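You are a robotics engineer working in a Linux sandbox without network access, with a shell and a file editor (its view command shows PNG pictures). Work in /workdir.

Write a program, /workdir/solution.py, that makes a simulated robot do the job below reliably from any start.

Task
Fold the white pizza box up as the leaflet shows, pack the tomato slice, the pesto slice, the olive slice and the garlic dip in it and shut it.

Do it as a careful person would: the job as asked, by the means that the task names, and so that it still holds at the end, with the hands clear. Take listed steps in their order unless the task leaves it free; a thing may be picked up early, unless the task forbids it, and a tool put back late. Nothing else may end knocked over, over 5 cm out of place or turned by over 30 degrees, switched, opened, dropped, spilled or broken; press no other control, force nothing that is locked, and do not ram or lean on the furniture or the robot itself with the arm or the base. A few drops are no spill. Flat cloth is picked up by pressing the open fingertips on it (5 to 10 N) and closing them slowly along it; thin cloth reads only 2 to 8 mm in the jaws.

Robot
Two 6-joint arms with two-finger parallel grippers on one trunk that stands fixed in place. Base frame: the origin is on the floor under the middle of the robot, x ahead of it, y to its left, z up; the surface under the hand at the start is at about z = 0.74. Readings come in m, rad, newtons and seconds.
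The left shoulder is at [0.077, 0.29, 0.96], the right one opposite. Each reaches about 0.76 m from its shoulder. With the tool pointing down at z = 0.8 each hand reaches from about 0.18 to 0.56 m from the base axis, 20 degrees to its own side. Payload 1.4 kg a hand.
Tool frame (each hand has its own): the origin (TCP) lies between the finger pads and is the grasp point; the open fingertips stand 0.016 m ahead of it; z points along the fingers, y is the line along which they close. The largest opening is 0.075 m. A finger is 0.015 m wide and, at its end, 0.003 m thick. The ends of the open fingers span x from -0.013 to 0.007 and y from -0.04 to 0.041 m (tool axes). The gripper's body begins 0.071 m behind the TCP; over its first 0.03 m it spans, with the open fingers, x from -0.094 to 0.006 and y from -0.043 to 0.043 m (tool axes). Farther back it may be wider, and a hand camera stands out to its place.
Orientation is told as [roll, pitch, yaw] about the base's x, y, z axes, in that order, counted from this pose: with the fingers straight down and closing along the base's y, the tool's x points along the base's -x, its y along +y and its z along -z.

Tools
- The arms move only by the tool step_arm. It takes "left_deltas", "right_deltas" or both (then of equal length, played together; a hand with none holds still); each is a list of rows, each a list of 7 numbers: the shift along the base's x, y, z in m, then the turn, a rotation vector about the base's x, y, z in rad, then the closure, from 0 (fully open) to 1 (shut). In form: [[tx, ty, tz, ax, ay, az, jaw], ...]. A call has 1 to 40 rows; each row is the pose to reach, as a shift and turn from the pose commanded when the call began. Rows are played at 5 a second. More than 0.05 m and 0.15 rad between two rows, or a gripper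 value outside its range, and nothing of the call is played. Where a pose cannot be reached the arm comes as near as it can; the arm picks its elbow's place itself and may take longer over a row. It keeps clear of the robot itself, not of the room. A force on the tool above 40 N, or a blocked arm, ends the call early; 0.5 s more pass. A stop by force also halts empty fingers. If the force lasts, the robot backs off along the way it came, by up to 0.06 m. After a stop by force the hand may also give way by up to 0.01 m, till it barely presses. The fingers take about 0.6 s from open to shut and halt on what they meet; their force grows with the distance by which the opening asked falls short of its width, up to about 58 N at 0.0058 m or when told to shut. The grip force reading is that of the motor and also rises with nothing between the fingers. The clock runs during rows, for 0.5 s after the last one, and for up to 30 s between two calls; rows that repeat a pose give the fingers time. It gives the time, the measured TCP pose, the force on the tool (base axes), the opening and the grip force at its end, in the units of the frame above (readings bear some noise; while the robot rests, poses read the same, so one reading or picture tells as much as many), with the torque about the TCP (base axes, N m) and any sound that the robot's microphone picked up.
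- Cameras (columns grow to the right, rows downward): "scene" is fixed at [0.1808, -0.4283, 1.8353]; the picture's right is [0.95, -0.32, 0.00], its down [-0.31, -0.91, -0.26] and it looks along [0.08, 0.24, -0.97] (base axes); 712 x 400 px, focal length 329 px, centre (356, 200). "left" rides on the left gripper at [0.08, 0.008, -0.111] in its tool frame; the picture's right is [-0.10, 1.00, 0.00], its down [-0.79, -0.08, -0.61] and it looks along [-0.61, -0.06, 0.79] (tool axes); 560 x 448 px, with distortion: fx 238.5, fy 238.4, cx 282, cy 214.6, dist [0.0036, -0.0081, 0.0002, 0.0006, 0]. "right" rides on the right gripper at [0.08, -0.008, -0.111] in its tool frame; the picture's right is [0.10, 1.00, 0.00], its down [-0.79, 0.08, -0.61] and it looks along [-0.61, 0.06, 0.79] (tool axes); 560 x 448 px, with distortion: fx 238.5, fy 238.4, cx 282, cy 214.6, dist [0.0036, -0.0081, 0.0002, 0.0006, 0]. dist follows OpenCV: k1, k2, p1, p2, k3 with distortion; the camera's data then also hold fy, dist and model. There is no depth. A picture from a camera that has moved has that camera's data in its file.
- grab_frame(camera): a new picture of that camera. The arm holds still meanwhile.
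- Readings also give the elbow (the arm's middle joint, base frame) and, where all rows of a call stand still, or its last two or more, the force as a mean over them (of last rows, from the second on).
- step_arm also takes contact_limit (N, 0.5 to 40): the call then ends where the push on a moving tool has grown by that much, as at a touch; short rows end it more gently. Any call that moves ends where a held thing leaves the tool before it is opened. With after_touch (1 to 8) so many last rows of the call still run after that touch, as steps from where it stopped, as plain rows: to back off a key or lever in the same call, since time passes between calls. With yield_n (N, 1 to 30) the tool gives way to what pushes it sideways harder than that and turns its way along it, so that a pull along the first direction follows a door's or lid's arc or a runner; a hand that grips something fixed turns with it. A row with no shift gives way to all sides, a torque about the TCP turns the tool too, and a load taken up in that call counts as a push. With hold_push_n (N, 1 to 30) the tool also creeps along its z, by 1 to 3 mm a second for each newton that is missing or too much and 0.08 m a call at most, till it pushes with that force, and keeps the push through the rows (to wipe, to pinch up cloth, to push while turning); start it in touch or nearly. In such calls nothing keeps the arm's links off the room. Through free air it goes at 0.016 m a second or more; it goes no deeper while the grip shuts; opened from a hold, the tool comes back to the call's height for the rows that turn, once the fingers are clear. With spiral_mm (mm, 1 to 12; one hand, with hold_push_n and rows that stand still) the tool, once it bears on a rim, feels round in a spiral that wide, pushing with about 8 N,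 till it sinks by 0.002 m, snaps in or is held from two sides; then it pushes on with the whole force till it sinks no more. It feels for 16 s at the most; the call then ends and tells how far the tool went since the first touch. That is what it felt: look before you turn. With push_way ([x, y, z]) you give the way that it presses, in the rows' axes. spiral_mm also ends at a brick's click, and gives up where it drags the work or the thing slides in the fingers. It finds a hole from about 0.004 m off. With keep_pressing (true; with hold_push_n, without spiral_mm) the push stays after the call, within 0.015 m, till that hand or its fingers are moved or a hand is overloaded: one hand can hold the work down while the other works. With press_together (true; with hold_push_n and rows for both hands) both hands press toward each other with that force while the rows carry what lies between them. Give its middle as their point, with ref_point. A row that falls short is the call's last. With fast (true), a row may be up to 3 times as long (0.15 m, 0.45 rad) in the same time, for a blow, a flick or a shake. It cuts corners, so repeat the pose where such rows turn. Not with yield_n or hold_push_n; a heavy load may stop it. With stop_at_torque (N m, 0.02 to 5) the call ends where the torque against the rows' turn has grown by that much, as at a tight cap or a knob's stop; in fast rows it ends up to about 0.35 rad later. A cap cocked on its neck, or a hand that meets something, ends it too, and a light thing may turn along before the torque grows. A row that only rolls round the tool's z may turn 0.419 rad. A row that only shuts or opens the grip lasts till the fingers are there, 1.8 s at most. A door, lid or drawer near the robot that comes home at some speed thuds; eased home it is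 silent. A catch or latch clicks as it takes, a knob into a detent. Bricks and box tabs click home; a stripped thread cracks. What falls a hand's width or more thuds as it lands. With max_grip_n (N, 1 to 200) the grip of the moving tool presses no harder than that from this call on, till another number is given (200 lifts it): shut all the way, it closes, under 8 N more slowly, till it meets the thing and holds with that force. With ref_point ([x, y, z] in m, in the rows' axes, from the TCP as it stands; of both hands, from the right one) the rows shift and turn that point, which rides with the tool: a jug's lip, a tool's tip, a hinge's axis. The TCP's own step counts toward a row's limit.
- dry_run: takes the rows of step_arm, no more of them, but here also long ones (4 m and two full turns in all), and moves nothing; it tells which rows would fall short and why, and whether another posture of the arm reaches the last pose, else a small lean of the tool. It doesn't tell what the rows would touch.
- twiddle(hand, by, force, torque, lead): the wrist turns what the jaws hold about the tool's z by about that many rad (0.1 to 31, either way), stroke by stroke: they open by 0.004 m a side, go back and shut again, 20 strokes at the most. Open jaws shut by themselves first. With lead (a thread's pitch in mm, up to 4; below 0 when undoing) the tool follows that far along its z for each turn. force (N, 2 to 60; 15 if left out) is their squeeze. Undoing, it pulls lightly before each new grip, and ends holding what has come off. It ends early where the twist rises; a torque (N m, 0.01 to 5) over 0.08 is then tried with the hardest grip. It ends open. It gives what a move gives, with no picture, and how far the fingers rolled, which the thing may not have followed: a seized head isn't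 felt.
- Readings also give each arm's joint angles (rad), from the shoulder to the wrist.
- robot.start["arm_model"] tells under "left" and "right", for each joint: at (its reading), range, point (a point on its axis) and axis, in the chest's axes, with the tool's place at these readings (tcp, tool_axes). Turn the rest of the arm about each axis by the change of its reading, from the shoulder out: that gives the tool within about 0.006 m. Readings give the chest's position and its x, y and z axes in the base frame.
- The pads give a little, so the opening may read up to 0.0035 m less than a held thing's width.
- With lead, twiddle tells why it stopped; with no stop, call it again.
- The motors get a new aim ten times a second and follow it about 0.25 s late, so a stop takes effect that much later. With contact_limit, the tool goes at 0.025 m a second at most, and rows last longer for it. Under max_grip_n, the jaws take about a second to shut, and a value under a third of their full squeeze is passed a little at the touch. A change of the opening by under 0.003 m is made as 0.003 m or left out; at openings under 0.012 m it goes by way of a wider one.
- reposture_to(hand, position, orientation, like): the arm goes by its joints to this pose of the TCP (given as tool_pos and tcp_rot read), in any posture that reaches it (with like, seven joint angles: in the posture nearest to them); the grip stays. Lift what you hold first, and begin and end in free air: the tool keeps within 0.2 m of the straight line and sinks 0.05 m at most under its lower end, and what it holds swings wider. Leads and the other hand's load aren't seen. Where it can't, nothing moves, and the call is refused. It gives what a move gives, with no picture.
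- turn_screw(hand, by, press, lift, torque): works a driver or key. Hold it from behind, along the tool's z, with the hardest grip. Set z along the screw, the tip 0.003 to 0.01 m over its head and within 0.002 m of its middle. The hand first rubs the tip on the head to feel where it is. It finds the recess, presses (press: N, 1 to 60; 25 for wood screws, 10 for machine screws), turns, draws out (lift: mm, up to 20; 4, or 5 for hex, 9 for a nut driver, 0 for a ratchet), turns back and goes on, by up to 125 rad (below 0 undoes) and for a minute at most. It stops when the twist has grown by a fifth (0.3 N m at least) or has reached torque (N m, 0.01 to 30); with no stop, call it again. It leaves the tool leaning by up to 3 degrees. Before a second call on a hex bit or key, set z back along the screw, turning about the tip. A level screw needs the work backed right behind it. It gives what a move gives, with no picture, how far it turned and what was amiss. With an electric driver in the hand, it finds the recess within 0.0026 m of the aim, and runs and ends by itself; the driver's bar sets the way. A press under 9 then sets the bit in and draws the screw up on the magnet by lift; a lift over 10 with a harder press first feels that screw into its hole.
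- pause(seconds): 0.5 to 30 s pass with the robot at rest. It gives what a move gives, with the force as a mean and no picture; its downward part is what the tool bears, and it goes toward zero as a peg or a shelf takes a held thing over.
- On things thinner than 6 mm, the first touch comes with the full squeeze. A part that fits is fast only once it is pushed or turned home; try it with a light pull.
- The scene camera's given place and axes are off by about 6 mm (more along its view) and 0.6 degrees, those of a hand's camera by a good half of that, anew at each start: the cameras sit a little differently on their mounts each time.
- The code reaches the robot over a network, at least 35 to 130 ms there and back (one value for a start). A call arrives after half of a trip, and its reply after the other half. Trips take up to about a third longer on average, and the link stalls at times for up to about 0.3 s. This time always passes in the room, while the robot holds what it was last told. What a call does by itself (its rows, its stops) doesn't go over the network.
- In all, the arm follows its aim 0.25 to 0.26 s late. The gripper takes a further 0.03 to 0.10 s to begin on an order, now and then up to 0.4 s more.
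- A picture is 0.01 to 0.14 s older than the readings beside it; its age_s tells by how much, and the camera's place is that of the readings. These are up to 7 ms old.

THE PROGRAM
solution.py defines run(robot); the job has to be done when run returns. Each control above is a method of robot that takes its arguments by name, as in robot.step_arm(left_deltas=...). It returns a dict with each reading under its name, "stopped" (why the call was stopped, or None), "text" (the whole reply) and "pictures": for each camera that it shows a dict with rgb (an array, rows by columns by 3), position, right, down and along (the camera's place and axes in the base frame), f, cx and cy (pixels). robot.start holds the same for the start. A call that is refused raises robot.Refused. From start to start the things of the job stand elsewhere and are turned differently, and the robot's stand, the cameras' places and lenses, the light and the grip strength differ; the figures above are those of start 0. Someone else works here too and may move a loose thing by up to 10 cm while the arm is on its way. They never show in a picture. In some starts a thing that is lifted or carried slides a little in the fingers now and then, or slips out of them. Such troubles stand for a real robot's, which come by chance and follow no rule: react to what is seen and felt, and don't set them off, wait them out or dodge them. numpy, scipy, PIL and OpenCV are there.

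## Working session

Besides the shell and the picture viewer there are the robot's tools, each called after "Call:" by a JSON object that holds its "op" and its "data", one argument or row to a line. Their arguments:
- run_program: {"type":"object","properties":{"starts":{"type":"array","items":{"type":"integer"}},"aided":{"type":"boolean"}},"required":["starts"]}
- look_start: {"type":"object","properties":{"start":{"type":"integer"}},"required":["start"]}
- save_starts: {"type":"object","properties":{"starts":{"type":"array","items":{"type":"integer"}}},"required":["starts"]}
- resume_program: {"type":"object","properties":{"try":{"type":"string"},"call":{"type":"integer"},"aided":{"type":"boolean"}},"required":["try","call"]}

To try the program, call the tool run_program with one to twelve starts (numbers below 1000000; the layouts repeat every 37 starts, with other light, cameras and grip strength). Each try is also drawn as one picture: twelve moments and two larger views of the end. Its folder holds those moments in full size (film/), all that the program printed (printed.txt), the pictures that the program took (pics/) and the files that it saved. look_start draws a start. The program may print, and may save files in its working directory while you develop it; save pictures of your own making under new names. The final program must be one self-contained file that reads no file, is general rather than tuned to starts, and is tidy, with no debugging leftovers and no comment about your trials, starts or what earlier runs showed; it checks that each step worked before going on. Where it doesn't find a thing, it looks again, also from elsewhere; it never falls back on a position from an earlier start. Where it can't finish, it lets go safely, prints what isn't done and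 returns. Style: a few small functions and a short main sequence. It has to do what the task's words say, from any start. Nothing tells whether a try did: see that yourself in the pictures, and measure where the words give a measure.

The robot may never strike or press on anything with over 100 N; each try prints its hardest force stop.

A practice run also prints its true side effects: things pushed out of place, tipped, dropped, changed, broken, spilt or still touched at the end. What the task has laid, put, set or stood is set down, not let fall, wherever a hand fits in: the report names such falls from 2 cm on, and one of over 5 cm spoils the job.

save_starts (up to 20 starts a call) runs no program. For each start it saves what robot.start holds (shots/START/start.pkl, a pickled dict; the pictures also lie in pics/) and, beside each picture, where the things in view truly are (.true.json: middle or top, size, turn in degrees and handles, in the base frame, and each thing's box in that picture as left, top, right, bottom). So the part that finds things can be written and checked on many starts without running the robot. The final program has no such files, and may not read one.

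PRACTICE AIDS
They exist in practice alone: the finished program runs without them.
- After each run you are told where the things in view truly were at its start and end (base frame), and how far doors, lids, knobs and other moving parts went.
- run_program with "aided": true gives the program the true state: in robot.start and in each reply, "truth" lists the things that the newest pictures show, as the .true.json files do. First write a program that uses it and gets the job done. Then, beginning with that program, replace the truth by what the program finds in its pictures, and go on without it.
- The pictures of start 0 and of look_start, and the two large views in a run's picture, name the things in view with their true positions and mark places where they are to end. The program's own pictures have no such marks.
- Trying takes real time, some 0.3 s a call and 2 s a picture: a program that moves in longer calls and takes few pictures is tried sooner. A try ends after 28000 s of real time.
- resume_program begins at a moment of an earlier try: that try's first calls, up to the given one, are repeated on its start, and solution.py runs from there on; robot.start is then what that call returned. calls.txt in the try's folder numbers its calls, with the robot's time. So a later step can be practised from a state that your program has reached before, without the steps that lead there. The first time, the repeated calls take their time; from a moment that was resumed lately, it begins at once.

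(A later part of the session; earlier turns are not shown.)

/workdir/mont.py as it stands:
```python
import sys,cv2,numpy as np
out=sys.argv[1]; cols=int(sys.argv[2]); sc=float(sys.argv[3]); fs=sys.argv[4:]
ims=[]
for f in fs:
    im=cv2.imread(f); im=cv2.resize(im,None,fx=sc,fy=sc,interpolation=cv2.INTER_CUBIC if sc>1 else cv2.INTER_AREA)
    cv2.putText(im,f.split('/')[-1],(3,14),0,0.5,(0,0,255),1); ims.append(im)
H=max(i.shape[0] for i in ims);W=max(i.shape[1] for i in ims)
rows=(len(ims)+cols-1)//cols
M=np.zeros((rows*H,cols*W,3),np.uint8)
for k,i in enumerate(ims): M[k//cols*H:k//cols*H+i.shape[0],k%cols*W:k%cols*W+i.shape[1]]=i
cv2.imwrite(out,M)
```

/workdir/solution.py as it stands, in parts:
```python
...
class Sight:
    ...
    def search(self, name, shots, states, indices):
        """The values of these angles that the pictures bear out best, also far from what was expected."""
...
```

View /workdir/runs/112_start3007/film.png

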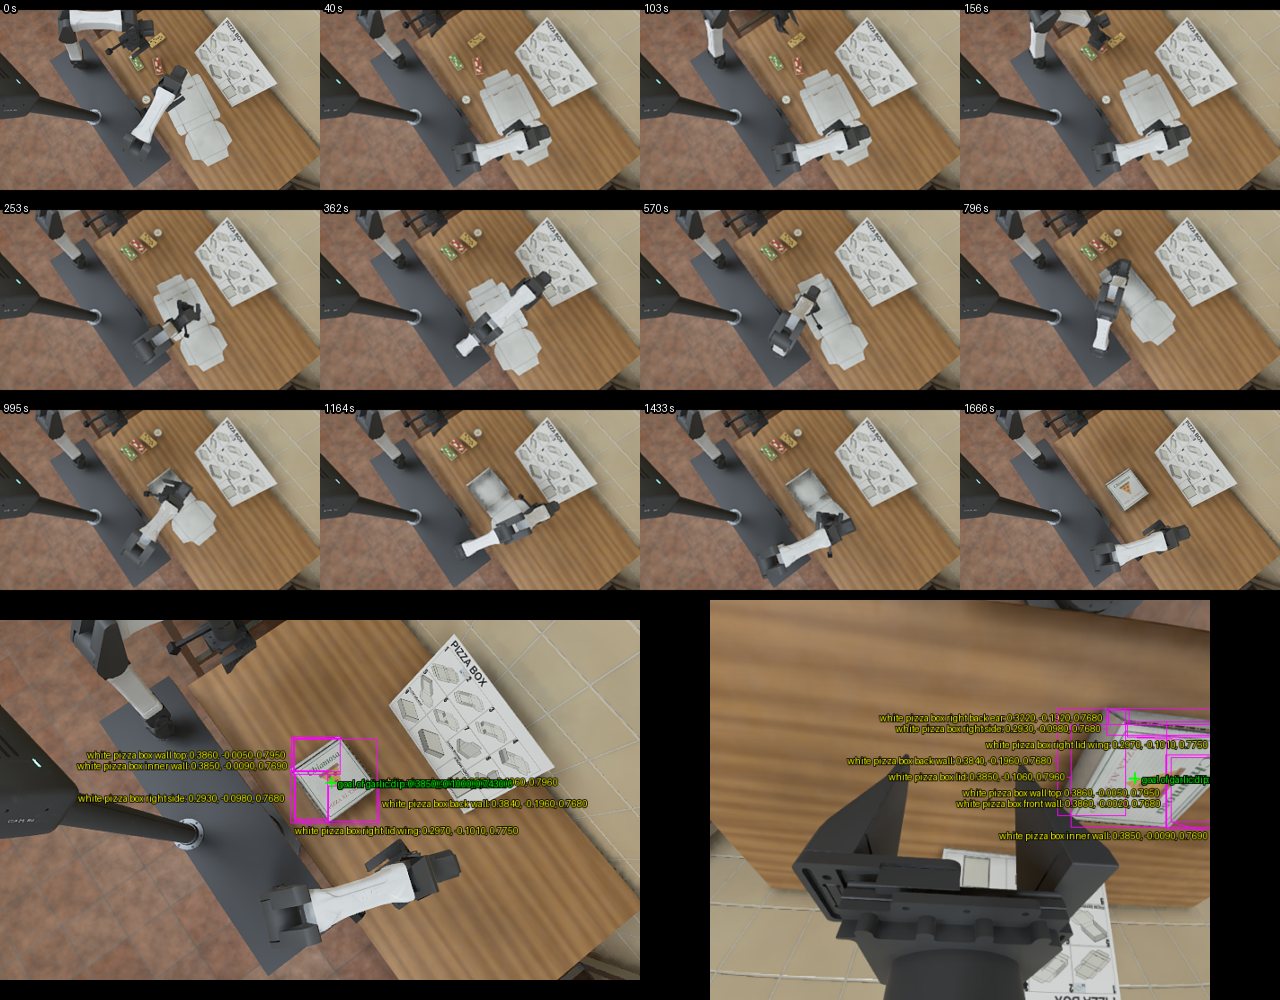

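```bash
cd /workdir; f=""; g=""; for r in runs/112_*; do f="$f $(ls $r/pics/*.png | grep -v scene | tail -1)"; g="$g $(ls $r/film/* | tail -1)"; done; python3 mont.py v/m.png 4 0.7 $f; python3 - $g <<'EOF'
import sys,cv2,numpy as np
ims=[cv2.resize(cv2.imread(p)[60:300,190:470],None,fx=1.3,fy=1.3) for p in sys.argv[1:]]
cv2.imwrite('v/m2.png',np.vstack([np.hstack(ims[i:i+4]) for i in range(0,12,4)]))
EOF
sed -n '/^def shut_lid/,/^def [a-z_]*(.*):$/p' solution.py | head -70
```

```text
def shut_lid(job):
    """The left hand holds the front wall and guides the flap in, the right one brings the lid over and presses it home."""
    arm = job.arms["right"]
    job.rest("right")
    leave, swing = hold(job, "left", 90.5, 55, press=12, lean=32), swing_path(job)
    job.travel("right", swing[0])
    tucked = arm.move(swing[1:], speed=100) and any(tuck_flap(job, leave[0], *way) for way in ((65, 8), (62, 13), (59, 4)))
    if not tucked:
        arm.move(swing[::-1], speed=100)
    job.arms["left"].move(leave)
    job.rest("left")
    shut = tucked and press_lid(job)
    for name in ("back wall", "lid"):
        job.sight.expect(name, 90 if shut else 47, 8)
    job.sight.loosen(8, 2)
    job.look("right", ["back wall", "lid"])
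    if not shut or job.sight.angle("back wall") + job.sight.angle("lid") <= 174:
        raise Failed("the lid does not stay shut")


# ---------------------------------------------------------------- the food

# The hand leans toward its camera by tilt and to its right by roll, and grips `along` ahead of the food's middle.
Grip = namedtuple("Grip", "tilt along roll")
ANY_GRIP = [Grip(tilt, along, 0) for along in (0, -15, 15) for tilt in (15, 0, 30, 42, -15)]
PLACES = [(0, -71, 0, 0), (55.5, -28, 0, 14), (-55, -28, 0, -14), (0, 21, -24, 0)]          # in the box: X, Y, along, roll
ROW = np.array([(322, 252, -78), (400, 252, -78), (478, 252, -78), (556, 252, -78)])
WIDE = 66.3                                                                                  # of the fingers round a piece
LAG = 3.5                                                                                    # of a piece behind the fingers that slide it
ASIDE = 182                                                                                  # food beyond this y is out of the way


def food_points(name, place):
```

View /workdir/v/m.png

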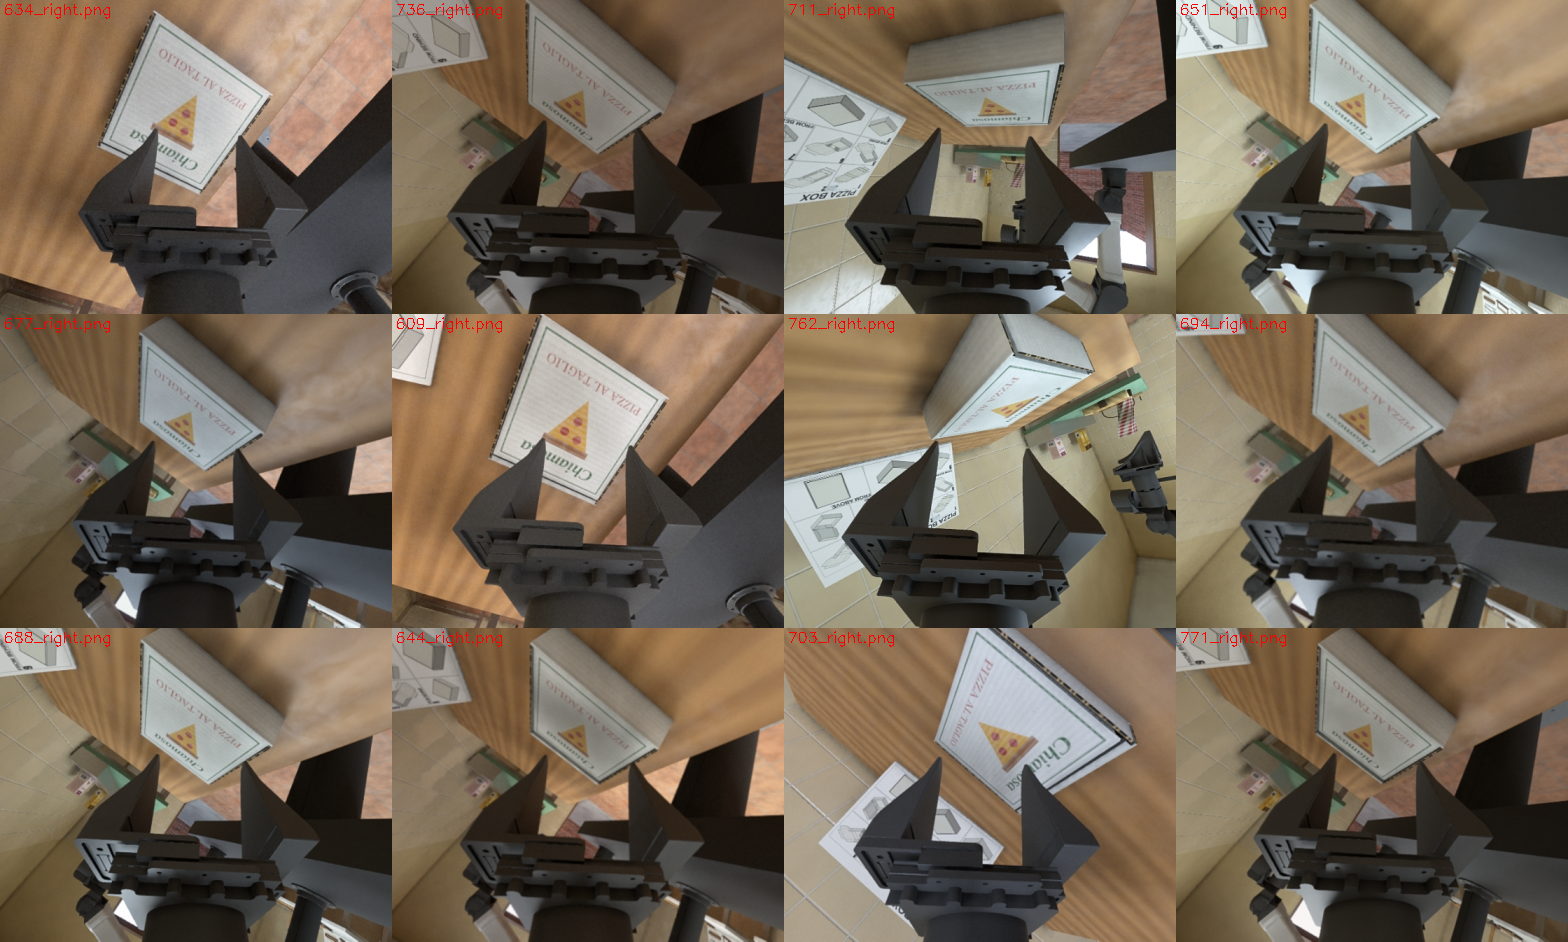

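View /workdir/v/m2.png

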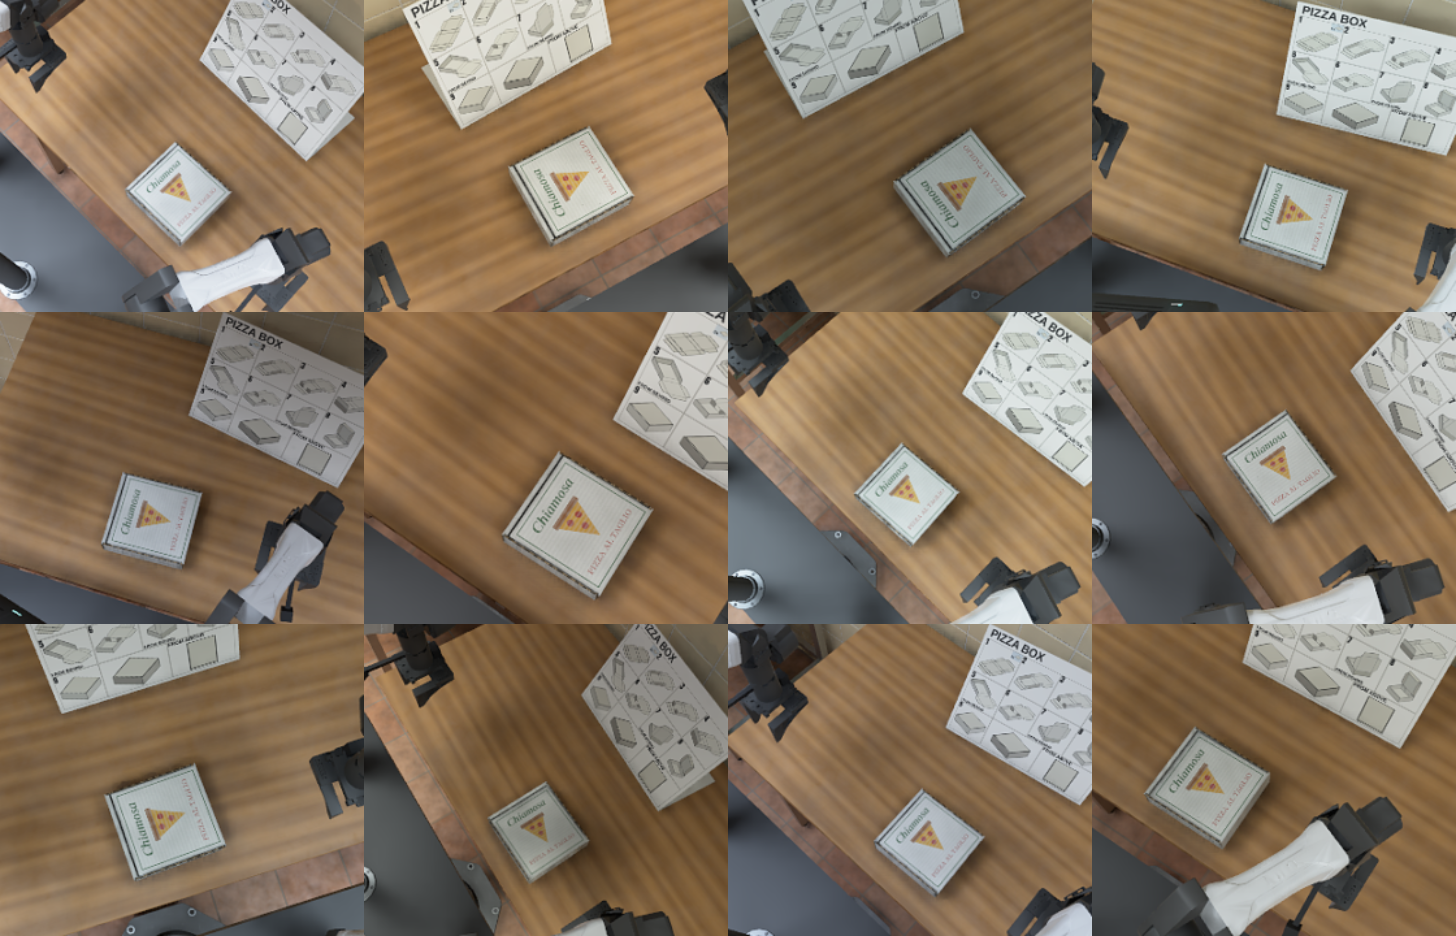

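```bash
cd /workdir; cmp solution.py final_v3.py && echo same; head -32 solution.py; grep -n "print(\|import \|open(\|truth\|TODO\|debug" solution.py; python3 - <<'EOF'
import ast,re
s=open('solution.py').read(); t=ast.parse(s)
names=[n.name for n in ast.walk(t) if isinstance(n,(ast.FunctionDef,ast.ClassDef))]
names+=[x.id for n in t.body if isinstance(n,ast.Assign) for tg in n.targets for x in ast.walk(tg) if isinstance(x,ast.Name)]
print('unused:',[n for n in names if len(re.findall(r'\b'+n+r'\b',s))<2])
print('longest functions:',sorted([(n.end_lineno-n.lineno+1,n.name) for n in ast.walk(t) if isinstance(n,ast.FunctionDef)])[-4:])
print([l.strip()[:120] for l in s.split('\n') if re.search(r'(#|""").*\b(trial|start \d|run \d|earlier|tried|tuned)\b',l)])
EOF
tail -48 solution.py
```

```text
same
"""Folds the pizza box, packs the three slices and the dip, and shuts the lid.

Lengths are in mm, angles in degrees unless named otherwise, forces in N.
The box frame has its origin under the middle of the floor panel, Y toward the
front wall and X to the side that is farther from the robot.
"""
from collections import namedtuple
from contextlib import suppress

import cv2
import numpy as np
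from scipy.ndimage import map_coordinates
from scipy.spatial.distance import cdist
from scipy.spatial.transform import Rotation

X, Y, Z = np.eye(3)
TABLE = 740.0
HANDS = ("left", "right")
DOWN = np.diag([-1.0, 1.0, -1.0])


class Failed(Exception):
    """A step cannot be finished."""


def spin(vector):
    """Rotation matrix of a rotation vector in rad."""
    return cv2.Rodrigues(np.asarray(vector, float))[0]


def turn(axis, degrees):
    return spin(np.multiply(axis, np.radians(degrees)))
7:from collections import namedtuple
8:from contextlib import suppress
10:import cv2
11:import numpy as np
12:from scipy.ndimage import map_coordinates
13:from scipy.spatial.distance import cdist
14:from scipy.spatial.transform import Rotation
1641:        print("Not finished:", trouble)
unused: ['run']
longest functions: [(25, 'way_to'), (26, 'pack'), (26, 'settle'), (34, 'nudge')]
[]

def bring_box(job):
    """Slides the box to where the next fold is made."""
    if min(job.sight.angle("far side"), job.sight.angle("near side")) > 80:
        job.rest("left")
        shift(job, STATION)
    else:
        drag(job)


def do(job, step, *details):
    """Does a step; after a mishap it clears the hands, finds the box anew and tries again."""
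    for tries_left in (3, 2, 1, 0):
        try:
            if step is not clear_table:
                bring_box(job)
            step(job, *details)
            return
        except Failed:
            if not tries_left:
                raise
            job.withdraw()
            job.sight.loosen(10, 3)
            job.look("left" if job.sight.angle("lid") > 20 else "right")           # a standing lid bars the right hand's way


def run(robot):
    job = Job(robot)
    try:
        find_box(job)
        calibrate(job)
        do(job, clear_table)
        for side in ("far", "near"):
            do(job, crease, side + " side", 53.5, 153, 82)
        do(job, crease, "wall top", 57.5, 128, 11)
        for side in ("far", "near"):
            do(job, fold_front_ear, side)
        do(job, roll_front)
        do(job, fold_back_ears)
        do(job, crease, "flap", 45, 128, 78)
        for side in ("far", "near"):
            do(job, crease, side + " wing", 45, 145, 86.5)
        do(job, raise_lid)
        do(job, pack_all)
        do(job, shut_lid)
    except Failed as trouble:
        print("Not finished:", trouble)
    job.withdraw()
```

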